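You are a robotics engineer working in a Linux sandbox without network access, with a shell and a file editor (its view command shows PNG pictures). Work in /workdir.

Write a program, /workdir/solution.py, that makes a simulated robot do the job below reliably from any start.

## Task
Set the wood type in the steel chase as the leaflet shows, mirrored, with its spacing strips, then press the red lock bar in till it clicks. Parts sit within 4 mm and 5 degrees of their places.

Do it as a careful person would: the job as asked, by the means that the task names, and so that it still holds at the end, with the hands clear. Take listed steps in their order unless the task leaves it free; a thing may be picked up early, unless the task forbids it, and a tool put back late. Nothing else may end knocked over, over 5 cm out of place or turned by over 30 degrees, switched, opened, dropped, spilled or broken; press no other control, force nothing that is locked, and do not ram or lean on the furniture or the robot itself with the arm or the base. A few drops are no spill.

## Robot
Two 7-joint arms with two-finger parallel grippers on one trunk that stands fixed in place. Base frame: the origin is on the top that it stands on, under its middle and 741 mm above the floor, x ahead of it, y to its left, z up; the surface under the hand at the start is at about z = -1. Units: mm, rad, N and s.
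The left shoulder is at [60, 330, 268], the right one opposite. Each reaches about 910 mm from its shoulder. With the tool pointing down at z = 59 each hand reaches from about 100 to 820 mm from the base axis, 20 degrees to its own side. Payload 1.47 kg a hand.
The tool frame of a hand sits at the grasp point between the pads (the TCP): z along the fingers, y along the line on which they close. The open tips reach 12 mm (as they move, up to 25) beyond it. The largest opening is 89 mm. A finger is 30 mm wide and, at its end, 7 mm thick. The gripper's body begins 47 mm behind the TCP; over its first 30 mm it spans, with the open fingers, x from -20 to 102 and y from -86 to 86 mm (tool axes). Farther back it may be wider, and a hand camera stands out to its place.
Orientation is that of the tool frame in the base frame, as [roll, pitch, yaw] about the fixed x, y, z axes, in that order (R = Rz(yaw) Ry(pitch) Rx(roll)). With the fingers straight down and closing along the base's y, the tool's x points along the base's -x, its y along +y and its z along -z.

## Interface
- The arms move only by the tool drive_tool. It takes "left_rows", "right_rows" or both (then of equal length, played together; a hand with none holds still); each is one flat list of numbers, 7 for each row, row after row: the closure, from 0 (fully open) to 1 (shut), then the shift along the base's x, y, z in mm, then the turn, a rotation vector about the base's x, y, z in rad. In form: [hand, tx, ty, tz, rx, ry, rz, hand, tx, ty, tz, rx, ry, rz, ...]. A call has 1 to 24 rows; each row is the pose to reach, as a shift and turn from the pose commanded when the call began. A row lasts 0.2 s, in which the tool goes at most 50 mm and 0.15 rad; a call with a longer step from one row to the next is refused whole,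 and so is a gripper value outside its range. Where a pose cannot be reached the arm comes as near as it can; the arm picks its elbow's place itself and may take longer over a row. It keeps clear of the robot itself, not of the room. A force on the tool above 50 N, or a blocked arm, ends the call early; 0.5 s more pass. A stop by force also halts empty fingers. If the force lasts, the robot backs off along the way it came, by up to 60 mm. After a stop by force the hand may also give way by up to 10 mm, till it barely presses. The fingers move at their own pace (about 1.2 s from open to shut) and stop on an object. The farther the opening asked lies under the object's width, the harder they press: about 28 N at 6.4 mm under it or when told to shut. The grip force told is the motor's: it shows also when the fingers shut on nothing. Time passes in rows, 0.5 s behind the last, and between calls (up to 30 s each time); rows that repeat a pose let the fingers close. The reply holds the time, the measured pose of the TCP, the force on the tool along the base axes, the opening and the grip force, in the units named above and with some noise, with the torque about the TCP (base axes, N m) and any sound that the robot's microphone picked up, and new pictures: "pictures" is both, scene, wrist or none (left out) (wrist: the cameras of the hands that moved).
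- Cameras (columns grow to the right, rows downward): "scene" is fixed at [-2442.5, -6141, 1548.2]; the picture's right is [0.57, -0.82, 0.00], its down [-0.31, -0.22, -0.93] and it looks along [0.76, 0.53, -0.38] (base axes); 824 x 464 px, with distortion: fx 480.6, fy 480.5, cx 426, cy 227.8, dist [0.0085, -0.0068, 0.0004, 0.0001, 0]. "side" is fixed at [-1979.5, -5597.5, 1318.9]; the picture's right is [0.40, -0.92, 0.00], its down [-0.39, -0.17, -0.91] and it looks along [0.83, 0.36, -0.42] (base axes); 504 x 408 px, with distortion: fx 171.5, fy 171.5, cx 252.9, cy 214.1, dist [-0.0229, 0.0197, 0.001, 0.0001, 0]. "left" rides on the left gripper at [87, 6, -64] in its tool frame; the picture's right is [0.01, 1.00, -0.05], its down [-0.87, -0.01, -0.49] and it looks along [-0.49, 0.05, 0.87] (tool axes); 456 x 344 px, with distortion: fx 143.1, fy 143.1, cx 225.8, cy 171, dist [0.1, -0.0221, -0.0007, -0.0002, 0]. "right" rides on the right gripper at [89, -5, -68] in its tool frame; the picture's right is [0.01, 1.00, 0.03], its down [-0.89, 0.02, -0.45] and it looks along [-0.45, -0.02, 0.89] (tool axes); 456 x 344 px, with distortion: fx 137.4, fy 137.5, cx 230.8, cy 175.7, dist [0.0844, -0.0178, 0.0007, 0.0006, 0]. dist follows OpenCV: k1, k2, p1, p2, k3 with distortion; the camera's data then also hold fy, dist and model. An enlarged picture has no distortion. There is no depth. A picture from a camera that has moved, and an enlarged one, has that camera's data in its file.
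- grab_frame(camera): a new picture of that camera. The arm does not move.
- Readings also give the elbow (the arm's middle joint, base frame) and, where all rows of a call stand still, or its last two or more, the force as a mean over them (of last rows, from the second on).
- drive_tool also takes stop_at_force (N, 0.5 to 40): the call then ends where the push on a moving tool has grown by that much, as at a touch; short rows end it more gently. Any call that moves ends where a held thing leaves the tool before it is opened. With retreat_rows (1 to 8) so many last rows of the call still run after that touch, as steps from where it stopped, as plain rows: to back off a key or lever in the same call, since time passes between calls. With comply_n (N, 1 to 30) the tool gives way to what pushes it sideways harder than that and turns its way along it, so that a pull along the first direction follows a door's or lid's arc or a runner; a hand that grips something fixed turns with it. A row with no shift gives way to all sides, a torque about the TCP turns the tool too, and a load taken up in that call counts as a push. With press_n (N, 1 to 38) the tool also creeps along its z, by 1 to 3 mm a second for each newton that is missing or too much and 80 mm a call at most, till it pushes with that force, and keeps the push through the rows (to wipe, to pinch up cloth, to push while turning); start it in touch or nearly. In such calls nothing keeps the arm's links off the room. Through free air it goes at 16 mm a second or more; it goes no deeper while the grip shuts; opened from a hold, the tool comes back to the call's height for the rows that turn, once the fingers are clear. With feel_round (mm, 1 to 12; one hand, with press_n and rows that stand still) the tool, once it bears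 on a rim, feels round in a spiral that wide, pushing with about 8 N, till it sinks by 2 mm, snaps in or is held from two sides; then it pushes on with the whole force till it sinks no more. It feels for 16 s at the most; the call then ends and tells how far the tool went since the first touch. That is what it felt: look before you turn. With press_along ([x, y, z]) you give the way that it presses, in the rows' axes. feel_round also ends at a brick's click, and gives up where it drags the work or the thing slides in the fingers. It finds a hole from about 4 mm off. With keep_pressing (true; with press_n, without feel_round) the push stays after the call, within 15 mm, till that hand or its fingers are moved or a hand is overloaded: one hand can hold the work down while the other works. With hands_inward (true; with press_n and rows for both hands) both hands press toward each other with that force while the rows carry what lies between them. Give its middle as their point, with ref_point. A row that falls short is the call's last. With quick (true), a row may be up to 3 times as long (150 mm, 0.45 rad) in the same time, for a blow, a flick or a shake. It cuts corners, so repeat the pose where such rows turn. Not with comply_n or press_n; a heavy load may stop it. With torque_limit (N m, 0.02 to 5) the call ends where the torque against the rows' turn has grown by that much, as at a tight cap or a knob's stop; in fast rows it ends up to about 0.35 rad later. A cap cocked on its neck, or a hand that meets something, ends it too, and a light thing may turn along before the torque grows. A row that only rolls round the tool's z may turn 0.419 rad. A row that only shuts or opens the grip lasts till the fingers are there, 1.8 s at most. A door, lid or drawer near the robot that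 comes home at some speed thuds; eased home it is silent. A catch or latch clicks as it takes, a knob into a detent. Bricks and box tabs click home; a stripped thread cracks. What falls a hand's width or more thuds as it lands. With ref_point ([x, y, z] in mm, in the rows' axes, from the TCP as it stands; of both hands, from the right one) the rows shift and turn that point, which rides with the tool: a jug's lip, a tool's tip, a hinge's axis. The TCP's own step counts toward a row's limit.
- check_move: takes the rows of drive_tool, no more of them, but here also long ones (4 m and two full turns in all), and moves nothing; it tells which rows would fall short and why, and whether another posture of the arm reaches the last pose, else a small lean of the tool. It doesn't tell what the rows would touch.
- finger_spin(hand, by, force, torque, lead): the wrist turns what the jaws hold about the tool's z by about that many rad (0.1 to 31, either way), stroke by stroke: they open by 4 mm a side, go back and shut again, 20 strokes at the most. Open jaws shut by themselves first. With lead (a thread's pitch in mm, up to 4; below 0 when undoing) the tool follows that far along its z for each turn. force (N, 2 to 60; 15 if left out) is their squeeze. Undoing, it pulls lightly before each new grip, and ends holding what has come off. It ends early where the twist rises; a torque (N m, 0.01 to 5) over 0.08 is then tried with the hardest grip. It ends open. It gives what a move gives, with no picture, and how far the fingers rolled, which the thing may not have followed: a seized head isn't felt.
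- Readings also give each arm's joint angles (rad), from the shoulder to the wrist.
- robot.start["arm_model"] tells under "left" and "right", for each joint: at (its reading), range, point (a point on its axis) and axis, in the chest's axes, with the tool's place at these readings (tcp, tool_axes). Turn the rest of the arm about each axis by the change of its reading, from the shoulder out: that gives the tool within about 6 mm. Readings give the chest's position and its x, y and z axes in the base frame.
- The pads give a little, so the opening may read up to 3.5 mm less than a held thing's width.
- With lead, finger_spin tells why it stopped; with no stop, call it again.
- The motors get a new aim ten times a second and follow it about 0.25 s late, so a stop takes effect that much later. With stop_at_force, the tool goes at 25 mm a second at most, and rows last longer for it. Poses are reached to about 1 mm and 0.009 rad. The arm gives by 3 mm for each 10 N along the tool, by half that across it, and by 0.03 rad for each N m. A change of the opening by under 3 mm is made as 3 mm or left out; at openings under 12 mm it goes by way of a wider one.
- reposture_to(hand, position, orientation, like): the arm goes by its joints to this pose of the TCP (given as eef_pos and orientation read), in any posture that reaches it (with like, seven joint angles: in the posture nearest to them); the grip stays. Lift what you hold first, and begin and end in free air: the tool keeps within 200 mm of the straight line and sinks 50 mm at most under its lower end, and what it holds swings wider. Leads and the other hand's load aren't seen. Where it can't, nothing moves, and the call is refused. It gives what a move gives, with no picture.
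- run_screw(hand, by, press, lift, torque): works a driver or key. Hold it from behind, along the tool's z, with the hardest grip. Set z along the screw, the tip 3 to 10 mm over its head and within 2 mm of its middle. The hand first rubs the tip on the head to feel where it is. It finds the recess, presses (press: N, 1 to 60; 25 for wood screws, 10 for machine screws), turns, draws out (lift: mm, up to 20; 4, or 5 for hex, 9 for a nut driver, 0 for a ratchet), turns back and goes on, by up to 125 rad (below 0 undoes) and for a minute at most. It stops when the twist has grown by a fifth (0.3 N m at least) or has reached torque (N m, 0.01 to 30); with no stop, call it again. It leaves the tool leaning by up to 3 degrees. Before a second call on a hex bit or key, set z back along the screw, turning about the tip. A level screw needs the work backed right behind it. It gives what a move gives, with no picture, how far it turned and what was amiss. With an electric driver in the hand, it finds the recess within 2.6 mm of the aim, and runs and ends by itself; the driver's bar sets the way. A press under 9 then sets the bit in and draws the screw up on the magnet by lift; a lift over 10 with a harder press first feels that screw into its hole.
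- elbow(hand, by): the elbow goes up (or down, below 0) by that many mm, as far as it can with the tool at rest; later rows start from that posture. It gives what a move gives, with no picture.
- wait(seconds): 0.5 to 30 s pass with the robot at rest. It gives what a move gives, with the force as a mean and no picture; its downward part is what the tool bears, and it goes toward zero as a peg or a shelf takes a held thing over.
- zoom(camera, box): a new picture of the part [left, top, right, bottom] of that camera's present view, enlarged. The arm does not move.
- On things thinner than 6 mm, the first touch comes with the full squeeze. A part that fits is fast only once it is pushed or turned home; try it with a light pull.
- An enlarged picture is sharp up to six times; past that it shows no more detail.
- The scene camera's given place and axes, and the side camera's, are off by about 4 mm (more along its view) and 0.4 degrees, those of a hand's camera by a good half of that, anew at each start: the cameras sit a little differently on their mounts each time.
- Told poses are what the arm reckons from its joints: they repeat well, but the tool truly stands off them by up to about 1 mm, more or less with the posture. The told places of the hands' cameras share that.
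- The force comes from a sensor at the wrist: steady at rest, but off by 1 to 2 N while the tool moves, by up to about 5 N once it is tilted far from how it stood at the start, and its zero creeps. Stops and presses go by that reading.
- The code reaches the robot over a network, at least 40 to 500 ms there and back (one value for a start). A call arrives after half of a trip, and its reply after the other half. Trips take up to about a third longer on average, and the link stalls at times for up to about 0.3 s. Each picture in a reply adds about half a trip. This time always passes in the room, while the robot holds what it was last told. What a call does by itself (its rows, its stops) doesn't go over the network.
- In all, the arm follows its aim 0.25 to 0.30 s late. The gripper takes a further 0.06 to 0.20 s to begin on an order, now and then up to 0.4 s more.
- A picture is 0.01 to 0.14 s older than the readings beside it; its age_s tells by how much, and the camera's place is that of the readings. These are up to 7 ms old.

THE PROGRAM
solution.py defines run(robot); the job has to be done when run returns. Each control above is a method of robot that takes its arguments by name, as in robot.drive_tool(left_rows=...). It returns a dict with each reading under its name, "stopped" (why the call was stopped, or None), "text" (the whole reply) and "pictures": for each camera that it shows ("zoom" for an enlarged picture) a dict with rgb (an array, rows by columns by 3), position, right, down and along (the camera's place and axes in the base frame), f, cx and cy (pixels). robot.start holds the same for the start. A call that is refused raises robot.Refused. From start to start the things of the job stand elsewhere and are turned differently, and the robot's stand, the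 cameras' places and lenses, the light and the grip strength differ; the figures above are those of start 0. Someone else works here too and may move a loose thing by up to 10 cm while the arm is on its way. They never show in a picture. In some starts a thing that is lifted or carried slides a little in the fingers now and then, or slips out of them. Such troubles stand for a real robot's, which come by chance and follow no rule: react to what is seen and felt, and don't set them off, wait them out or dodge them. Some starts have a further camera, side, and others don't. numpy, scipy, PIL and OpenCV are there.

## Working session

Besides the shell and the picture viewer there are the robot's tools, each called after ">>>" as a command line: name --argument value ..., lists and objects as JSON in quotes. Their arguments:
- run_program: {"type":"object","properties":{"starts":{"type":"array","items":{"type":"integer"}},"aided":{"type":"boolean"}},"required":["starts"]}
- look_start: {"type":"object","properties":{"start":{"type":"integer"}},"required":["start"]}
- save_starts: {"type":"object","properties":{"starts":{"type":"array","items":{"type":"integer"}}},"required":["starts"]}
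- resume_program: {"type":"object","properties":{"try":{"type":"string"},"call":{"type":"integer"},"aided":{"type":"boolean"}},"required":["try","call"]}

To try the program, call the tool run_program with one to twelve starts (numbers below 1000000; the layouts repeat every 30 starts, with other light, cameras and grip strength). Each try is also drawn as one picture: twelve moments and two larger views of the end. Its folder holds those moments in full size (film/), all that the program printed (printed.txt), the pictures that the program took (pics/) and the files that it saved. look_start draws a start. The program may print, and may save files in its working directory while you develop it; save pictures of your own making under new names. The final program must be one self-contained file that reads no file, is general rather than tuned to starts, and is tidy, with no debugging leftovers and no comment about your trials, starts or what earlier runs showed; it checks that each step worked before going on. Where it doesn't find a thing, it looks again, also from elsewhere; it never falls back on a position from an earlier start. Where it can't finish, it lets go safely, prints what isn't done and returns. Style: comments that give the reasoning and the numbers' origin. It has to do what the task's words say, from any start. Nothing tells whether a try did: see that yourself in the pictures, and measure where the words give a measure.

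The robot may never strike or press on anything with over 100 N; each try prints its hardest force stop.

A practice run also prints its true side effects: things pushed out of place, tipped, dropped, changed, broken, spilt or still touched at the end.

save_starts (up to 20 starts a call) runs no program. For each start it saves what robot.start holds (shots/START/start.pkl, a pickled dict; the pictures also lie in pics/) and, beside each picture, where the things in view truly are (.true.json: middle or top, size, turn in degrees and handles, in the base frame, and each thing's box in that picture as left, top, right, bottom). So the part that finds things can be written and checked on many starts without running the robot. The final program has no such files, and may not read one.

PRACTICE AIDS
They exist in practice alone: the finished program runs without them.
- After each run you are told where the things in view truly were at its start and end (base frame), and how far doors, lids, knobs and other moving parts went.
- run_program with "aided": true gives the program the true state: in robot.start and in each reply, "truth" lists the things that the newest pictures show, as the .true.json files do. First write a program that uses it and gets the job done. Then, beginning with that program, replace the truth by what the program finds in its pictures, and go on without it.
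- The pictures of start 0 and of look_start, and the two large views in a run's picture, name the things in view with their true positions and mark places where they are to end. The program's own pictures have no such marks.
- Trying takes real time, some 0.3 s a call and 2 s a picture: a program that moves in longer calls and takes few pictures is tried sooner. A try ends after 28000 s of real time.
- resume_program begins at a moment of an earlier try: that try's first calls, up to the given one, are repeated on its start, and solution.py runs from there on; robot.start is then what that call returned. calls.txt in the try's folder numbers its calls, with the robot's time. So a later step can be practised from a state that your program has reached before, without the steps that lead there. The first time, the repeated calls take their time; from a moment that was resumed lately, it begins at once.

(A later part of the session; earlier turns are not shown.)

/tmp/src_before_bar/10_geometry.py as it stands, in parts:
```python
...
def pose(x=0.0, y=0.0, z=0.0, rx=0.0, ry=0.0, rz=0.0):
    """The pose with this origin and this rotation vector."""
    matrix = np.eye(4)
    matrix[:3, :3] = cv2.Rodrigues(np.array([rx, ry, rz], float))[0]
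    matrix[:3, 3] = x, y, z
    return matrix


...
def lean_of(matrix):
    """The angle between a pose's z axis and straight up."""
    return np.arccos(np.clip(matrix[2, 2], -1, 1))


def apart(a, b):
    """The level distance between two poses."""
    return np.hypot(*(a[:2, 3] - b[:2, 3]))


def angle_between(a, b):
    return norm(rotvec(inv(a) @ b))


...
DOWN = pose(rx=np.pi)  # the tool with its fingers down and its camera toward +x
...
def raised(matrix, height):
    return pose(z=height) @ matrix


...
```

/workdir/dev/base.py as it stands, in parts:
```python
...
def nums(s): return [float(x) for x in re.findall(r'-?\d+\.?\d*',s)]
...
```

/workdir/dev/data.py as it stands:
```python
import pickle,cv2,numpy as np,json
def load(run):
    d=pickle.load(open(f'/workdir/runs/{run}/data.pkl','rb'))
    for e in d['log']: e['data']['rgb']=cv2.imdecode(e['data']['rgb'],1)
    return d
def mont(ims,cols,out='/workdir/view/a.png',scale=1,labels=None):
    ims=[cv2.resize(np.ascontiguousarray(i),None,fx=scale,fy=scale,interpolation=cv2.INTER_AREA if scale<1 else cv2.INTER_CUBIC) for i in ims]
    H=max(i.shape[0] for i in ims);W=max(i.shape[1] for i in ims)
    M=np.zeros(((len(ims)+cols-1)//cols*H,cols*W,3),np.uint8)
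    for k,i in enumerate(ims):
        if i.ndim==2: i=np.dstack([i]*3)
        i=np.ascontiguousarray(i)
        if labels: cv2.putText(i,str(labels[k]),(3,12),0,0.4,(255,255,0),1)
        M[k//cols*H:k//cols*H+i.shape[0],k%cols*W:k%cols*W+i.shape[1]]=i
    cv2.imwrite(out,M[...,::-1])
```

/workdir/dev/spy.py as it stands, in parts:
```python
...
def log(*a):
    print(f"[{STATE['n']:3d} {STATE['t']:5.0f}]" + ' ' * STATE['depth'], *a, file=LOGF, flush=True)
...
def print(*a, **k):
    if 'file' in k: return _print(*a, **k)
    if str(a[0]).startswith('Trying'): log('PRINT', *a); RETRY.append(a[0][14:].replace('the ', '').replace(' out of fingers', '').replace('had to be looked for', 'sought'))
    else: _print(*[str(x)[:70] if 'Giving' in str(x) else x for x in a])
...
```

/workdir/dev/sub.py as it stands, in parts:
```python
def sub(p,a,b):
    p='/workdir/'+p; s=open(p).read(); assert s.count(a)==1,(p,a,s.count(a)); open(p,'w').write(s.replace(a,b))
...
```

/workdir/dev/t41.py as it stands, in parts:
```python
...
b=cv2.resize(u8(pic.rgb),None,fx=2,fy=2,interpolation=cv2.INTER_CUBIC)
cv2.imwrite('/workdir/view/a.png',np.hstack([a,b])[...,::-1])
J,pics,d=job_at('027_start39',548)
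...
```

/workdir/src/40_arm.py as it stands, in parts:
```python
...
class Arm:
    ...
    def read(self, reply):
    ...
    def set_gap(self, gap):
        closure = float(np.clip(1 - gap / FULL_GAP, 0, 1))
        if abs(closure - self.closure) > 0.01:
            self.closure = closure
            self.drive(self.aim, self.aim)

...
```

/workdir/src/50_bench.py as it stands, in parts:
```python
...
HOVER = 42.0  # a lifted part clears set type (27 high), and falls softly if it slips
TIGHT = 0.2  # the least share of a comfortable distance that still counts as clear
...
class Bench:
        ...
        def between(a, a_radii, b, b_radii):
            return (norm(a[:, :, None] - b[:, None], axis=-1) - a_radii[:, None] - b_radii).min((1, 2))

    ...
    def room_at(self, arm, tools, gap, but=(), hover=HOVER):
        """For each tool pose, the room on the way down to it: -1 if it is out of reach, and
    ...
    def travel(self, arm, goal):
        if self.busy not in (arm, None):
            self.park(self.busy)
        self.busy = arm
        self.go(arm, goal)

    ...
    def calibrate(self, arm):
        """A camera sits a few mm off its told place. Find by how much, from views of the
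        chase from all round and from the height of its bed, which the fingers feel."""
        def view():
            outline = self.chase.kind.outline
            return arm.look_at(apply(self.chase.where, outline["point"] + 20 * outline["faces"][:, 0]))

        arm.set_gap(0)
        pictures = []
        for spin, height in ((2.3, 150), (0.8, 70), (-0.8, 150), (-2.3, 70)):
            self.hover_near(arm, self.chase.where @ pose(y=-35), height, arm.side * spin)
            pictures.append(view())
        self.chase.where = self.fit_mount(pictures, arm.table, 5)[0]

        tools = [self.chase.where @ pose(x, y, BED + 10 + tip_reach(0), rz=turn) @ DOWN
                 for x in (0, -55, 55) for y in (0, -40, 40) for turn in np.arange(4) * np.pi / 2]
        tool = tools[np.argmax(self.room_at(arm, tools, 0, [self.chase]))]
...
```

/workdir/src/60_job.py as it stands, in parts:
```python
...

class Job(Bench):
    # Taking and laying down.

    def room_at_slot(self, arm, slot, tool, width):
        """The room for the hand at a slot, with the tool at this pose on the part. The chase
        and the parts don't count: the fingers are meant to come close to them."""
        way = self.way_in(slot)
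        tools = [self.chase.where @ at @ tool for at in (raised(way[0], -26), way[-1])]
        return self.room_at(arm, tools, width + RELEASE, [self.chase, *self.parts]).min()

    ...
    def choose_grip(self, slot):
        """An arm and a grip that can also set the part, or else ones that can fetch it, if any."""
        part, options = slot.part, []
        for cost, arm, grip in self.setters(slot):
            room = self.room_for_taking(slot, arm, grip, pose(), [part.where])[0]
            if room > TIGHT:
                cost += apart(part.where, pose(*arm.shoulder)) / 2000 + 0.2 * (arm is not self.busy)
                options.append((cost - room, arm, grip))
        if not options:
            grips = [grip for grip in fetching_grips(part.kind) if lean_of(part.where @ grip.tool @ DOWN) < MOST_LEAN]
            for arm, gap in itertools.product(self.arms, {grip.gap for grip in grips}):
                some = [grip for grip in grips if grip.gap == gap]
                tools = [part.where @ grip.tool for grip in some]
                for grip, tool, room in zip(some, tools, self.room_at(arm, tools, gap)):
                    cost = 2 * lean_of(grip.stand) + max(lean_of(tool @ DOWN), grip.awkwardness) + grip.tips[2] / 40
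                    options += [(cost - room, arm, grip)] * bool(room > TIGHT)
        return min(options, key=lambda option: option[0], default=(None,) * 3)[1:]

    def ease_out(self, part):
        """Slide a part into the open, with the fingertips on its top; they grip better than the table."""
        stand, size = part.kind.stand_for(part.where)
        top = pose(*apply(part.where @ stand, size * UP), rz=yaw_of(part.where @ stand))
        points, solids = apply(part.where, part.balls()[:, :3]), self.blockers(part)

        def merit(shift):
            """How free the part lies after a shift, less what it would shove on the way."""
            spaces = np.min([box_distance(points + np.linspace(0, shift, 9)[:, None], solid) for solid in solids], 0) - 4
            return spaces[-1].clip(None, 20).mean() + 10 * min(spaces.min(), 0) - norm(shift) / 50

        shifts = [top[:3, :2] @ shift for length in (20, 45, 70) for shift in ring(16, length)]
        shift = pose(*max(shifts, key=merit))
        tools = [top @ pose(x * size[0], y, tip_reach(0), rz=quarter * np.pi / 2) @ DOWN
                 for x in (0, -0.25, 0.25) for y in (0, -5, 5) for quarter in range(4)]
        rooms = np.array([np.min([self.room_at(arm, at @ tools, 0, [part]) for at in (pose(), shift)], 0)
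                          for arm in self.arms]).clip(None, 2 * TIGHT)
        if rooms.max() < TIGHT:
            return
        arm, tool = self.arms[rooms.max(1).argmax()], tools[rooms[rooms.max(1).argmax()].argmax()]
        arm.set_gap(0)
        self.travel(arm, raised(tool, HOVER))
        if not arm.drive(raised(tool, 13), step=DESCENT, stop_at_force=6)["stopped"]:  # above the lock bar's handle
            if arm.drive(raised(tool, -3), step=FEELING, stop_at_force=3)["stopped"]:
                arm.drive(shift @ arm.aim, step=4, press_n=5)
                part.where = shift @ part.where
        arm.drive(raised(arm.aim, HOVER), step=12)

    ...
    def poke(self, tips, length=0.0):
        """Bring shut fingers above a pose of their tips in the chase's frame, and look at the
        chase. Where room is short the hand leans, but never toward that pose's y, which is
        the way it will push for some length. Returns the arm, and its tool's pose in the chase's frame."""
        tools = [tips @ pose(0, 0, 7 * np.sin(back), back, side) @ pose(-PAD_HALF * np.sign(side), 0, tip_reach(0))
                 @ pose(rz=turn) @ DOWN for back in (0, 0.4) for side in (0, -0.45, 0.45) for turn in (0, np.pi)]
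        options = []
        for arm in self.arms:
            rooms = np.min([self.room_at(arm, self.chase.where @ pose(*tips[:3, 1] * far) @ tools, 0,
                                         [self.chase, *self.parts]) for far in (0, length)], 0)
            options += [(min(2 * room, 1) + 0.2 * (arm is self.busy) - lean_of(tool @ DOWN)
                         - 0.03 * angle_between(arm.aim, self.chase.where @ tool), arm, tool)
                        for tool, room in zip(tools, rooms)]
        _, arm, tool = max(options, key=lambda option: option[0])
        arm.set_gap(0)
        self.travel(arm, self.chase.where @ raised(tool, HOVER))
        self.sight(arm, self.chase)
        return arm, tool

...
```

```bash
cd /workdir && for s in 35 37 39; do N=$(grep "ease_out green" runs/029_start$s/log.txt | head -1 | cut -c2-4); W=170 dev/lg 029_start$s $N | head -9; echo; done; W=170 dev/lg 029_start39 | grep -A6 "ease_out E"; W=150 dev/lg 029_start37 | grep -A8 "inspect lock" | head -14
```

```text
[198 328] sight l green strip [266.07 59.65 4.15] [-0. -1. 3064.] score 0.98 weak 0.98 seen 0.71 err [-0.93 -0.35 0.15] -0.4deg tilt 0 MISFIT [0.03 1.35 0.54 -0.24 0.02]
[198 328] ease_out green strip
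[200 336] . drive l 13 [266.3 59.1 53.4] F [0.1 0. -0.1] gap 0.0 
[201 342] . drive l 24 [265.8 59.7 41.4] F [-0.5 0. 0. ] gap 0.0 
[202 343] . drive l 9 [265.7 59.5 39.7] F [-0.2 0. -0.2] gap 0.0 stopped in row 5: the force
[203 345] . drive l 6 [267.5 80. 37.5] F [-0.3 -0.1 0. ] gap 0.0 
[204 347] . drive l 4 [267.3 79.3 80.1] F [0.1 0.1 -0.2] gap 0.0 
[204 347] inspect green strip 
[213 355] recognised; missing []

[180 305] sight l green strip [326.86 246.07 3.54] [1. 0. -243.] score 1.00 weak 1.00 seen 0.59 err [-0.14 1.06 -0.46] 0.1deg tilt 0 MISFIT [-0.26 -0.17 -0.66 -0.02 0.05]
[180 305] ease_out green strip
[182 310] . drive l 13 [326.3 246.3 52.7] F [-0.3 0.1 -0.4] gap 0.0 
[183 316] . drive l 24 [326.6 246.2 41.2] F [-0.2 0.3 -0.3] gap 0.0 
[184 318] . drive l 9 [326.7 246.1 39.9] F [-0.3 0.4 0.1] gap 0.0 stopped in row 5: the force
[185 319] . drive l 6 [321.7 226.6 38.4] F [-0.3 0.5 -0.4] gap 0.0 
[186 321] . drive l 4 [321.5 226.6 81.3] F [-0.5 0.4 -0.6] gap 0.0 
[186 321] inspect green strip 
[195 332] recognised; missing []

[248 397] sight l green strip [303.65 247.6 1.75] [0. 0. -60.] score 0.72 weak 0.70 seen 0.57 err [-0.35 0.6 -0.25] 0.6deg tilt 0 MISFIT [-0.9 -0.09 -0.45 0.56 0.06]
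[248 397] ease_out green strip
[250 402] . drive l 13 [303.5 247.8 51.2] F [0.5 -0.6 0. ] gap 0.0 
[251 408] . drive l 24 [303.4 247.7 40. ] F [0.3 -0.3 0.5] gap 0.0 
[252 410] . drive l 9 [303.8 247.6 37.8] F [0.2 -0.3 0.7] gap 0.0 stopped in row 6: the force
[253 412] . drive l 6 [301.8 227.9 36.9] F [0.3 0. -0.1] gap 0.0 
[254 413] . drive l 4 [302.2 227.7 78.7] F [0.5 -0.1 0. ] gap 0.0 
[254 413] inspect green strip 
[263 424] recognised; missing []

[213 340] ease_out E
[213 340] inspect E 
[222 353] recognised; missing []
[222 353] inspected E True [173.07 473.44 -2.16] [0. 0. -620.] lean 0.01 score 0.98 ev 388 seen 1.00 err [0.07 0.44 0.58] -0.5deg tilt 0
[222 353] pick green strip
[222 353] grip left tilt 0.0 width 20 gap 33 [0 0 3]
[224 361] . drive l 2 [329.5 574.5 68.2] F [0.2 -0.2 0.4] gap 32.8 
[87 146] inspect lock bar 
[98 160] recognised; missing []
[98 160] inspected lock bar True [202.83 -315.39 0.04] [0. 0. 2266.] lean 0.01 score 0.94 ev 289 seen 0.81 err [-0.21 0.59 1.04] -0.2deg tilt 0
[98 160] ease_out lock bar
[100 170] REFUSED reposture_to [206.67 -312.19 78.3 ] it found no way there; nothing moved
[101 170] REFUSED reposture_to [206.67 -312.19 78.3 ] it found no way there; nothing moved
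[102 170] REFUSED reposture_to [206.67 -312.19 78.3 ] it found no way there; nothing moved
[102 170] TROUBLE ease_out the left arm has no clear way
[102 170] inspect star 
```

```bash
cd /workdir && W=170 dev/lg 029_start35 | grep -A7 "ease_out [lsE]" | grep -E "ease|drive" | head -30; W=200 dev/lg 029_start39 | grep -E "CAL|sight l chase|sight r chase|agree|TROUBLE|sight . green" | head -20
```

```text
[99 159] ease_out lock bar
[105 178] . drive r 13 [316.1 -395.9 49.1] F [0.4 -0.1 -0.4] gap 0.0 
[106 180] . drive r 24 [316. -395.8 45.3] F [0.3 -0.2 -0.1] gap 0.0 stopped in row 10: the force
[107 182] . drive r 5 [327.5 -412.2 45.1] F [-0.7 2.3 4.8] gap 0.0 
[108 184] . drive r 4 [328. -412.4 84.3] F [0.2 -0.2 -0.8] gap 0.0 
[127 206] ease_out star
[134 226] . drive l 13 [404.8 -20.3 60.7] F [0.2 0. 0. ] gap 0.0 
[135 232] . drive l 24 [404.5 -20.4 49.6] F [0.2 -0.1 0.1] gap 0.0 
[136 234] . drive l 9 [404.6 -20.4 47. ] F [0.2 0.2 0.3] gap 0.0 stopped in row 7: the force
[137 235] . drive l 5 [423.8 -15.4 46.8] F [-1.5 -0.3 5.2] gap 0.0 
[138 237] . drive l 4 [423.2 -13.8 85.6] F [0.4 0. 0.2] gap 0.0 
[156 257] ease_out E
[158 265] . drive l 13 [392.5 -193.4 60.2] F [0.1 -0.4 0.1] gap 0.0 
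[159 270] . drive l 24 [392.1 -193.4 48.5] F [0. 0.2 0. ] gap 0.0 
[160 273] . drive l 9 [392.6 -193.7 46.8] F [-0.1 -0.1 0.8] gap 0.0 stopped in row 9: the force
[161 274] . drive l 6 [398. -176.8 46.7] F [-0.5 -2. 4.8] gap 0.0 
[162 276] . drive l 4 [397.6 -175. 83.8] F [0.1 -0.2 0.1] gap 0.0 
[67 110] TROUBLE calibrate the views of the chase don't agree
[67 110] PRINT Trying again: the views of the chase don't agree.
[133 196] CAL right table -2.16 [0.73 -0.2 -1.22] [3. 3. -1.]
[154 240] CAL left table -2.16 [2.29 -1.68 4.15] [-0. 0. -1.]
[225 361] sight l green strip [331.38 575.59 -2.16] [1. 0. 3031.] score 1.00 weak 1.00 seen 0.93 err [-0.62 -0.41 -0.16] -0.3deg tilt 0 
[232 374] sight l chase [298.32 167.26 -1.53] [-1. 1. -1639.] score 1.00 weak 1.00 seen 0.65 err [0.33 0.27 0.47] 0.1deg tilt 0 
[237 382] sight l chase [298.17 167.35 -1.55] [-2. 0. -1639.] score 0.99 weak 0.95 seen 0.70 err [0.18 0.35 0.45] 0.1deg tilt 0 
[238 382] sight l green strip [302.37 227.75 2.56] [0. 0. -68.] score 1.00 weak 1.00 seen 0.80 err [0.37 -0.25 0.56] 0.1deg tilt 0 MISFIT [19.46 0.06 0.15 0.03 0.08]
[241 385] sight l chase [298.11 167.15 -1.81] [-1. 1. -1639.] score 1.00 weak 1.00 seen 0.77 err [0.12 0.16 0.19] 0.1deg tilt 0 
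[247 397] sight l chase [298.12 166.89 -1.79] [-1. 1. -1640.] score 1.00 weak 1.00 seen 0.85 err [0.13 -0.11 0.21] 0.0deg tilt 0 
[248 397] sight l green strip [303.65 247.6 1.75] [0. 0. -60.] score 0.72 weak 0.70 seen 0.57 err [-0.35 0.6 -0.25] 0.6deg tilt 0 MISFIT [-0.9 -0.09 -0.45 0.56 0.06]
```

```bash
cd /workdir/dev && cat > /tmp/e.py <<'E'
from sub import *
B='src/50_bench.py'; A='src/40_arm.py'; J='src/60_job.py'; T='src/20_things.py'
between(J,"        rooms = np.array([np.min([self.room_at(arm, at @ tools, 0, [part])","        arm.set_gap(0)\n        self.travel(arm, raised(tool, HOVER))",'''        options = []
        for arm in self.arms:
            rooms = np.min([self.room_at(arm, at @ tools, 0, [part]) for at in (pose(), shift)], 0)
            options += [(apart(tool, top) / 100 + apart(top, pose(*arm.shoulder)) / 2000 - min(room, 0.6), arm, tool)
                        for tool, room in zip(tools, rooms) if room > TIGHT]
        arm, tool = cheapest(options)
        if arm is None:
            return
''')
sub(J,"return min(options, key=lambda option: option[0], default=(None,) * 3)[1:]","return cheapest(options)")
sub(J,'''class Job(Bench):
''','''def cheapest(options):
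    """The arm and the choice of the best of some options (cost, arm, choice), if there are any."""
    return min(options, key=lambda option: option[0], default=(None,) * 3)[1:]


class Job(Bench):
''')
sub(J,"press_n=5","press_n=8")
sub(J,"""            options += [(min(2 * room, 1) + 0.2 * (arm is self.busy) - lean_of(tool @ DOWN)
                         - 0.03 * angle_between(arm.aim, self.chase.where @ tool), arm, tool)
                        for tool, room in zip(tools, rooms)]
        _, arm, tool = max(options, key=lambda option: option[0])
""","""            options += [(lean_of(tool @ DOWN) + 0.03 * angle_between(arm.aim, self.chase.where @ tool)
                         + 0.2 * (arm is not self.busy) - min(2 * room, 1), arm, tool)
                        for tool, room in zip(tools, rooms)]
        arm, tool = cheapest(options)
""")
E
PYTHONPATH=. python /tmp/e.py; cd ..; N=$(grep "pick R" runs/027_start22/log.txt | head -1 | cut -c2-4); W=130 dev/lg 027_start22 $N $((N+260)) | grep -vE "\. drive|TROUBLE|sight|held|recognised" | uniq -f2 | head -90
```

```text
[237 430] pick R
[237 430] grip left tilt 0.9 width 32.0 gap 45.0 [0 0 6]
[245 448] set_aside left
[250 460] pick R
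[250 460] grip left tilt 0.0 width 42 gap 55 [0.5 0. 13.5]
[258 476] set_in left R
[266 488] pick R
[266 488] grip left tilt 0.75 width 42.0 gap 55.0 [0 0 6]
[271 502] PRINT Trying again: the left arm has no clear way.
[271 502] pick R
[271 502] grip right tilt 0.75 width 42.0 gap 55.0 [0 0 6]
[271 502] park left
[275 514] PRINT Trying again: the right arm has no clear way.
[275 514] pick R
[275 514] grip right tilt 0.75 width 42.0 gap 55.0 [0 0 6]
[275 514] PRINT Trying again: the right arm has no clear way.
[275 514] pick R
[275 514] grip left tilt 0.6 width 42.0 gap 55.0 [0 0 6]
[275 514] park right
[276 517] PRINT Trying again: the left arm has no clear way.
[276 517] pick R
[276 517] grip left tilt 0.75 width 42.0 gap 55.0 [0 0 6]
[276 517] PRINT Trying again: the left arm has no clear way.
[276 517] pick R
[276 517] grip right tilt 0.75 width 42.0 gap 55.0 [0 0 6]
[276 517] park left
[277 522] PRINT Trying again: the right arm has no clear way.
[277 522] pick R
[277 522] grip right tilt 0.75 width 42.0 gap 55.0 [0 0 6]
[277 522] PRINT Trying again: the right arm has no clear way.
[277 522] pick R
[277 522] search R 
[277 522] inspect R 
[293 550] inspected R False NONE lean 2.31 score 0.00 ev 0 seen 0.00 err [51.36 29.29 11.6 ] 169.3deg tilt 0
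[293 550] survey
[293 550] park right
[319 586] park left
[343 614] inspect R 
[343 614] PRINT Trying again: no hand can get at the R.
[343 614] pick R
[343 614] grip left tilt 0.6 width 42.0 gap 55.0 [0 0 6]
[343 614] park right
[346 627] PRINT Trying again: the left arm has no clear way.
[346 627] pick R
[346 627] grip right tilt 0.75 width 42.0 gap 55.0 [0 0 6]
[346 627] park left
[347 630] PRINT Trying again: the right arm has no clear way.
[347 630] pick R
[347 630] grip right tilt 0.75 width 42.0 gap 55.0 [0 0 6]
[347 630] PRINT Trying again: the right arm has no clear way.
[347 630] pick R
[347 630] grip left tilt 0.45 width 32.0 gap 45.0 [0 0 6]
[348 634] park right
[361 661] set_aside left
[363 667] PRINT Trying again: the left arm has no clear way.
[363 667] set_aside left
[363 667] PRINT Trying again: the left arm has no clear way.
[363 667] set_aside left
[363 667] PRINT Trying again: the left arm has no clear way.
[363 667] set_aside left
[363 667] PRINT Trying again: the left arm has no clear way.
[363 667] set_aside left
[363 667] PRINT Trying again: the left arm has no clear way.
[363 667] set_aside left
[363 667] PRINT Trying again: the left arm has no clear way.
[363 667] set_aside left
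[369 686] pick R
[369 686] grip right tilt 0.0 width 42 gap 55 [0.5 0. 13.5]
[369 686] park left
[383 716] PRINT Trying again: the R slipped out of the fingers.
[383 716] search R 
[383 716] inspect R 
[394 732] inspected R True [150.49 199.15 -0.46] [0. 0. 17.] lean 0.01 score 0.98 ev 434 seen 1.00 err [0.49 -0.85 -0.14] -0.0deg 
[394 732] pick R
[394 732] grip right tilt 0.0 width 42 gap 55 [0.5 0. 13.5]
[402 750] set_in right R
[404 755] PRINT Trying again: the R slipped out of the fingers.
[404 755] search R 
[404 755] inspect R 
[413 767] inspected R False [339.9 -28.55 -0.46] [0. 0. -1318.] lean 0.00 score 0.95 ev 375 seen 1.00 err [-0.1 -0.55 0.35] 0.5deg
[413 767] inspect R 
[422 781] inspected R True [339.99 -28.81 -0.46] [0. 0. -1320.] lean 0.00 score 0.99 ev 449 seen 1.00 err [-0.01 -0.81 -0.02] 0.4d
[422 781] pick R
[422 781] grip right tilt 0.0 width 42 gap 55 [0.5 0. 13.5]
[429 803] set_in right R
[437 814] pick U
[437 814] grip right tilt 0.15 width 42.0 gap 55.0 [0 0 6]
[445 831] set_aside right
[450 842] pick U
[450 842] grip right tilt 0.0 width 42 gap 55 [1.5 0. 13.5]
```

```bash
cd /workdir/dev && cat par; echo; head -30 t28.py; grep -l "class Fake\|class Sim\|def reposture_to" *.py; cd ..; for r in runs/02[2-7]_*; do n=$(grep -c "PRINT.*no clear way" $r/log.txt); m=$(grep -c REFUSED $r/log.txt); [ "$n" != 0 ] && echo -n "${r#runs/}:$n/$m "; done
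```

```text
#!/bin/bash
# par script arg: runs two halves in parallel
export OMP_NUM_THREADS=1 OPENBLAS_NUM_THREADS=1 OPENCV_FOR_THREADS_NUM=1
python $1 $2 0/2 ${@:3} > /tmp/p0.txt 2>&1 &
python $1 $2 1/2 ${@:3} > /tmp/p1.txt 2>&1
wait; cat /tmp/p0.txt /tmp/p1.txt | sort -k2,3 | head -${H:-60}

# replay inspections offline: t28.py [hard|all] [part k/n]
from cases import *
import time
def test_cases(which):
    C=[];seen={}
    for run,n,name,t,place,w in all_cases():
        c,lean=(None,0) if t is None else (centre(name,t),lean_of(t))
        if run=='020_start17' and n>=697: c,lean=np.array([269,60,11.]),1.57
        if run=='020_start11' and n==399: c,lean=np.array([261.85,-30.21,11.28]),2.54
        if c is None or norm(c[:2]-place[:2,3])>112: continue
        if run in('018_start7','020_start12') and n>300: continue
        hard=w is None or norm(centre(name,w)-c)>4
        hard|=name=='star'
        if which=='star' and name!='star': continue
        k=(run,name,tuple(np.round(c/15))); seen[k]=seen.get(k,0)+1
        if not hard and (seen[k]>2 or which=='hard'): continue
        C.append((run,n,name,c,lean,place,t))
    return C
def prepare(run,n,name,c):
    J,pics,d=job_at(run,n)
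    L=[t for t in J.parts if t.name==name and t not in [s.part for s in J.filled()]]
    th=min(L,key=lambda t:-1 if t.where is None else norm(centre(name,t.where)-c))
    J.look_round=lambda place:pics; J.recognise=lambda p:None
    return J,pics,th
if __name__=='__main__':
    k,m=map(int,(sys.argv[2] if len(sys.argv)>2 else '0/1').split('/'))
    ok=tot=0;T=0
    for run,n,name,c,lean,place,t in test_cases(sys.argv[1])[k::m]:
        J,pics,th=prepare(run,n,name,c); th.where=None
        fits=[];old=J.measure; J.measure=lambda *a,**k:(fits.append(old(*a,**k)),fits[-1])[1]
022_start0:2/6 024_start25:/ 025_start15:1/0 025_start22:13/11 025_start24:5/15 025_start26:33/34 025_start27:1/3 025_start28:2/8 025_start29:7/21 027_start22:17/0 027_start26:2/12 027_start33:5/15 027_start35:1/3 027_start37:4/12 027_start39:4/12 027_start41:9/30 grep: runs/024_start25/log.txt: No such file or directory
grep: runs/024_start25/log.txt: No such file or directory
```

```bash
cd /workdir; for r in runs/02[57]_*; do awk -v r=${r#runs/} '/ (pick|set_in|set_aside|inspect|push_home|lock|review|survey|park) /{act=$0; sub(/^[^]]*\] */,"",act)} / grip /{g=$0; sub(/^[^]]*\] */,"",g); act=act" "substr(g,6,16)} /REFUSED/{p=$0; sub(/.*reposture_to/,"",p); sub(/\].*/,"]",p); gsub(/\.[0-9]*/,"",p); gsub(/  */," ",p)} /TROUBLE.*arm has no/{if(p!="") print r, $(NF-5), p, act; p=""}' $r/log.txt; done | uniq -c | head -50
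```

```text
      1 025_start22 left  [300 50 119 ] TROUBLE pick the left arm has no clear way
      2 025_start22 left  [ 207 -262 79] TROUBLE set_in the left arm has no clear way
      2 025_start24 left  [ 225 -325 77] TROUBLE pick the left arm has no clear way
      2 025_start24 left  [ 225 -325 70] TROUBLE pick the left arm has no clear way
      1 025_start24 left  [ 245 -294 74] TROUBLE set_aside the left arm has no clear way
     34 025_start26 right  [ 75 -240 68] TROUBLE park the right arm has no clear way
      1 025_start27 right  [112 -85 68] TROUBLE set_aside the right arm has no clear way
      1 025_start28 left  [478 165 76] TROUBLE set_aside the left arm has no clear way
      1 025_start28 left  [489 195 76] TROUBLE set_aside the left arm has no clear way
      2 025_start29 left  [ 226 -298 73] TROUBLE pick the left arm has no clear way
      1 025_start29 left  [ 226 -298 123] TROUBLE pick the left arm has no clear way
      1 025_start29 left  [ 226 -298 66] TROUBLE pick the left arm has no clear way
      2 025_start29 left  [ 226 -298 116] TROUBLE pick the left arm has no clear way
      1 025_start29 left  [ 226 -298 66] TROUBLE pick the left arm has no clear way
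      1 027_start26 left  [ 202 -277 69] TROUBLE set_aside the left arm has no clear way
      1 027_start26 left  [ 222 -322 69] TROUBLE set_aside the left arm has no clear way
      1 027_start33 left  [234 165 70] TROUBLE set_aside the left arm has no clear way
      1 027_start33 left  [ 247 -347 70] TROUBLE set_aside the left arm has no clear way
      3 027_start33 left  [ 227 -347 77 ] TROUBLE pick the left arm has no clear way
      1 027_start35 left  [ 394 -125 74] TROUBLE set_aside the left arm has no clear way
      1 027_start37 left  [ 370 -286 171] TROUBLE pick the left arm has no clear way
      1 027_start37 right  [ 377 -239 74] TROUBLE set_aside the right arm has no clear way
      2 027_start37 left  [ 200 -318 69 ] TROUBLE pick the left arm has no clear way
      1 027_start39 right  [336 338 72] TROUBLE set_aside the right arm has no clear way
      1 027_start39 right  [424 333 72] TROUBLE set_aside the right arm has no clear way
      1 027_start39 right  [422 336 72] TROUBLE set_aside the right arm has no clear way
      1 027_start39 right  [411 313 72] TROUBLE set_aside the right arm has no clear way
      1 027_start41 left  [ 130 -212 74] TROUBLE pick the left arm has no clear way
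      4 027_start41 left  [ 202 -272 76 ] TROUBLE pick the left arm has no clear way
      2 027_start41 left  [ 246 -325 76] TROUBLE pick the left arm has no clear way
      1 027_start41 left  [ 244 -319 68 ] TROUBLE set_aside the left arm has no clear way
```

```bash
cd /workdir/dev && cat > t42.py <<'E'
from base import *
im=np.full((900,1400,3),255,np.uint8)
def px(a,x,y): return int(350+700*a-y*0.45),int(700-x*0.8)
for f in sorted(glob.glob('../runs/0[12]*/log.txt')):
    last=None; L=open(f).read().split('\n')
    for i,l in enumerate(L):
        b=l[11:].split()
        if len(b)>3 and b[0]=='.' and b[1]=='repos':
            v=nums(l[l.index('[',11):]); a=b[2]=='r'
            cv2.circle(im,px(a,v[0],v[1]),1,(0,150,0) if v[2]<130 else (200,200,150),-1)
for f in sorted(glob.glob('../runs/0[12]*/log.txt')):
    L=open(f).read().split('\n')
    for i,l in enumerate(L):
        if 'REFUSED repos' in l and l.count('[')>1:
            v=nums(l[l.index('[',11):])
            nxt=next((m for m in L[i+1:i+12] if 'arm has no' in m or '. repos' in m),'')
            a=('right arm' in nxt) or ('repos r' in nxt)
            if nxt: cv2.circle(im,px(a,v[0],v[1]),4,(0,0,255),1)
for a in (0,1):
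    for y in(-330,0,330): cv2.ellipse(im,px(a,60*(y!=0),y),(26,46),0,0,360,(0,0,0))
cv2.imwrite('/workdir/view/a.png',im)
E
python t42.py
```

```text
(no output)
```

View /workdir/view/a.png

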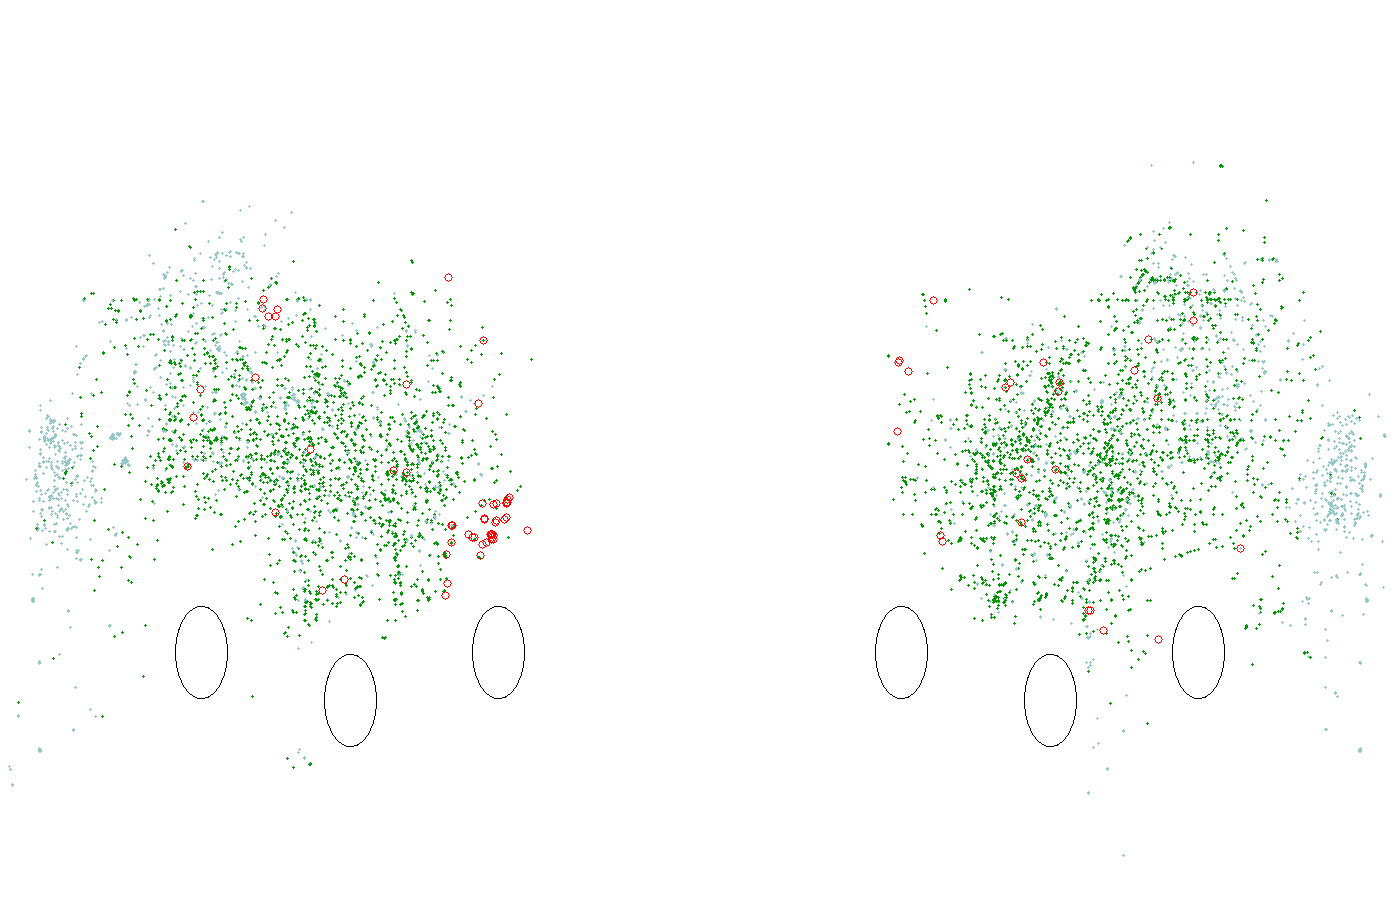

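```bash
cd /workdir/dev && cat > t42.py <<'E'
from base import *
ok=set();bad=set()
for f in sorted(glob.glob('../runs/0[12]*/log.txt')):
    L=open(f).read().split('\n')
    for i,l in enumerate(L):
        b=l[11:].split()
        if len(b)>3 and b[0]=='.' and b[1]=='repos':
            v=nums(l[l.index('[',11):]); a=b[2]=='r'
            d=np.hypot(v[0]-60,v[1]-(330 if a else -330))
            if d<225: ok.add((round(d),'lr'[a],round(v[0]/5)*5,round(v[1]/5)*5,round(v[2]/20)*20))
        if 'REFUSED repos' in l and l.count('[')>1:
            v=nums(l[l.index('[',11):])
            nxt=next((m for m in L[i+1:i+12] if 'arm has no' in m or '. repos' in m),'')
            a=('right arm' in nxt) or ('repos r' in nxt)
            d=np.hypot(v[0]-60,v[1]-(330 if a else -330))
            if nxt and d<300: bad.add((round(d),'lr'[a],round(v[0]/5)*5,round(v[1]/5)*5,round(v[2]/20)*20))
print('ok',*[','.join(map(str,x)) for x in sorted(ok)]);print('bad',*[','.join(map(str,x)) for x in sorted(bad)])
E
python t42.py
```

```text
ok 123,l,175,-290,60 124,l,175,-290,60 126,l,180,-285,60 127,l,180,-285,60 133,r,185,280,80 135,r,140,220,60 139,r,165,240,80 143,l,135,-210,60 143,l,135,-210,80 145,l,205,-350,80 148,l,150,-215,60 150,l,200,-275,60 157,r,150,200,80 158,l,150,-200,80 158,r,150,200,80 159,l,135,-190,60 159,r,150,200,80 161,r,155,200,60 161,r,155,200,80 162,r,155,195,80 164,r,215,285,80 165,l,165,-200,80 165,l,165,-200,100 165,r,220,285,80 165,r,220,285,120 166,l,165,-200,80 166,l,225,-320,80 167,l,125,-175,60 167,l,180,-210,80 167,l,180,-210,120 168,l,125,-175,80 168,l,130,-175,80 168,l,180,-215,80 168,l,180,-215,100 168,l,180,-215,120 168,l,180,-210,100 168,l,180,-210,120 168,r,100,165,80 168,r,155,190,60 170,l,185,-210,100 170,l,185,-210,140 171,l,180,-210,100 171,l,185,-210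,80 171,l,185,-210,100 171,l,185,-210,120 171,r,145,180,80 171,r,210,245,80 172,l,195,-225,60 172,l,195,-225,80 172,r,230,325,80 173,l,130,-170,60 173,l,170,-195,60 174,r,195,220,60 174,r,200,225,60 174,r,230,305,60 176,l,205,-230,80 178,l,180,-195,80 179,l,150,-175,60 179,l,150,-175,80 179,r,215,240,60 180,l,240,-325,80 181,r,140,165,80 182,l,135,-165,80 182,l,230,-260,80 183,l,235,-280,80 183,r,225,245,80 184,r,145,170,80 184,r,220,245,80 184,r,225,245,60 185,l,135,-160,80 185,l,215,-225,200 185,r,100,150,80 185,r,155,170,80 185,r,230,265,60 186,l,135,-160,60 186,l,215,-230,80 187,l,140,-160,80 187,l,215,-230,100 187,l,215,-225,80 187,l,215,-225,120 187,l,220,-230,80 187,l,245,-290,80 187,r,200,205,60 187,r,230,255,80 188,l,110,-150,60 188,l,220,-230,80 188,l,220,-230,100 188,l,220,-230,140 188,l,220,-230,160 188,l,220,-230,200 188,r,230,255,80 189,l,220,-225,240 189,r,145,160,160 190,l,125,-150,60 190,l,220,-225,80 190,r,125,150,160 191,l,125,-150,80 191,l,195,-195,80 191,l,250,-310,60 191,r,125,150,160 191,r,200,200,100 192,l,195,-195,60 192,l,250,-300,80 192,r,200,200,100 192,r,250,300,80 192,r,250,350,60 193,l,195,-195,60 193,l,195,-195,80 193,l,250,-350,60 194,l,180,-180,80 194,l,180,-180,160 194,l,195,-195,60 194,l,215,-210,100 194,l,255,-350,60 194,l,255,-350,80 194,l,255,-345,120 194,r,205,200,60 194,r,220,220,60 194,r,240,255,80 195,l,180,-180,160 195,r,200,195,60 195,r,220,220,160 195,r,235,250,80 196,r,225,220,160 196,r,225,225,60 196,r,240,250,120 197,l,160,-160,80 197,l,195,-185,80 199,l,140,-150,80 199,r,145,150,80 199,r,220,210,140 199,r,235,235,80 199,r,255,300,80 199,r,260,325,60 200,r,170,160,80 201,l,150,-150,80 201,r,145,150,60 201,r,150,150,100 201,r,155,150,60 202,l,150,-150,80 202,l,220,-205,100 202,r,130,140,80 202,r,130,140,120 202,r,150,150,80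 203,r,125,135,60 204,l,145,-145,60 205,l,170,-155,180 205,r,105,130,100 205,r,115,135,80 205,r,145,145,160 206,r,105,130,80 206,r,195,175,80 206,r,260,275,60 206,r,265,330,60 207,l,260,-370,80 207,r,145,140,60 207,r,150,145,60 207,r,210,190,100 207,r,230,215,80 208,r,125,130,80 208,r,125,130,160 208,r,145,140,60 209,l,140,-140,80 209,l,220,-195,80 209,r,195,170,60 209,r,245,230,160 210,l,105,-125,80 210,r,240,220,160 210,r,245,230,160 210,r,270,320,80 211,l,215,-185,80 211,r,105,125,80 211,r,205,175,60 211,r,245,230,60 212,l,270,-320,80 212,r,190,160,100 212,r,270,320,60 213,l,265,-380,60 213,r,145,135,80 213,r,190,160,100 213,r,275,320,60 214,l,275,-325,80 214,r,120,125,80 214,r,265,265,80 214,r,275,325,80 215,r,125,125,80 215,r,125,125,160 215,r,275,325,80 216,l,185,-155,140 216,l,200,-165,220 216,l,230,-200,80 216,l,230,-200,100 216,l,230,-200,220 216,l,230,-200,340 216,l,250,-230,80 216,r,125,125,60 216,r,125,125,160 216,r,265,255,80 216,r,275,310,80 217,l,185,-155,160 217,r,125,125,80 217,r,125,125,220 217,r,250,220,80 217,r,265,260,160 217,r,275,300,80 218,l,190,-155,160 218,l,225,-190,220 218,l,260,-240,80 218,r,280,330,80 219,l,110,-115,60 219,l,220,-180,160 219,l,225,-190,340 219,l,230,-190,80 219,l,245,-210,60 219,r,125,120,80 219,r,125,120,100 219,r,130,120,80 219,r,130,120,220 219,r,130,125,80 219,r,130,125,160 219,r,230,195,60 219,r,280,320,80 220,l,220,-180,60 220,l,230,-190,80 220,l,230,-190,340 220,r,115,115,80 220,r,130,120,80 220,r,275,295,160 221,l,205,-160,80 221,l,230,-190,80 221,l,230,-190,220 221,l,230,-190,340 221,l,275,-275,80 221,r,110,115,60 221,r,110,115,160 221,r,130,120,80 221,r,280,295,160 222,l,120,-115,80 222,l,225,-180,60 222,l,275,-280,80 222,r,120,115,60 222,r,275,275,60 223,l,120,-115,60 223,l,120,-115,80 223,l,230,-190,120 223,l,230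,-185,80 223,r,125,115,80 223,r,125,115,160 223,r,260,230,80 224,l,230,-185,80 224,l,235,-190,340 224,l,280,-290,160 224,r,125,115,60 224,r,125,115,80 224,r,150,125,40 224,r,150,125,120 225,l,235,-190,220 225,l,250,-215,80 225,l,255,-215,80 225,l,280,-290,160
bad 127,l,180,-290,60 127,l,180,-290,80 137,l,130,-215,80 139,l,195,-295,60 140,l,195,-305,80 141,l,200,-320,60 142,l,145,-215,80 142,l,200,-315,80 142,l,200,-315,100 142,l,200,-315,120 144,l,205,-315,60 144,l,205,-315,80 144,l,205,-315,120 146,l,205,-320,80 146,l,205,-320,120 147,l,205,-315,80 147,l,205,-315,100 147,l,205,-315,140 148,l,205,-310,80 152,l,205,-280,60 154,l,205,-270,80 162,l,205,-265,80 162,l,220,-320,60 164,l,210,-395,80 164,l,210,-395,120 165,l,225,-325,80 166,l,225,-345,60 166,l,225,-345,80 166,r,200,240,60 168,l,180,-215,120 168,l,180,-215,140 169,l,225,-300,80 169,l,225,-300,120 169,l,230,-345,80 169,r,205,245,80 170,l,225,-300,60 170,l,225,-300,120 170,r,205,245,80 172,l,195,-225,120 172,l,195,-225,140 185,l,245,-320,60 186,l,245,-325,80 187,l,245,-345,60 187,l,245,-345,120 188,l,220,-230,200 188,l,245,-350,80 188,l,245,-350,120 188,l,245,-345,80 188,l,245,-295,80 190,l,220,-225,200 191,l,250,-350,60 191,l,250,-350,80 191,l,250,-350,100 191,l,250,-350,120 195,l,255,-355,80 276,r,335,340,80
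```

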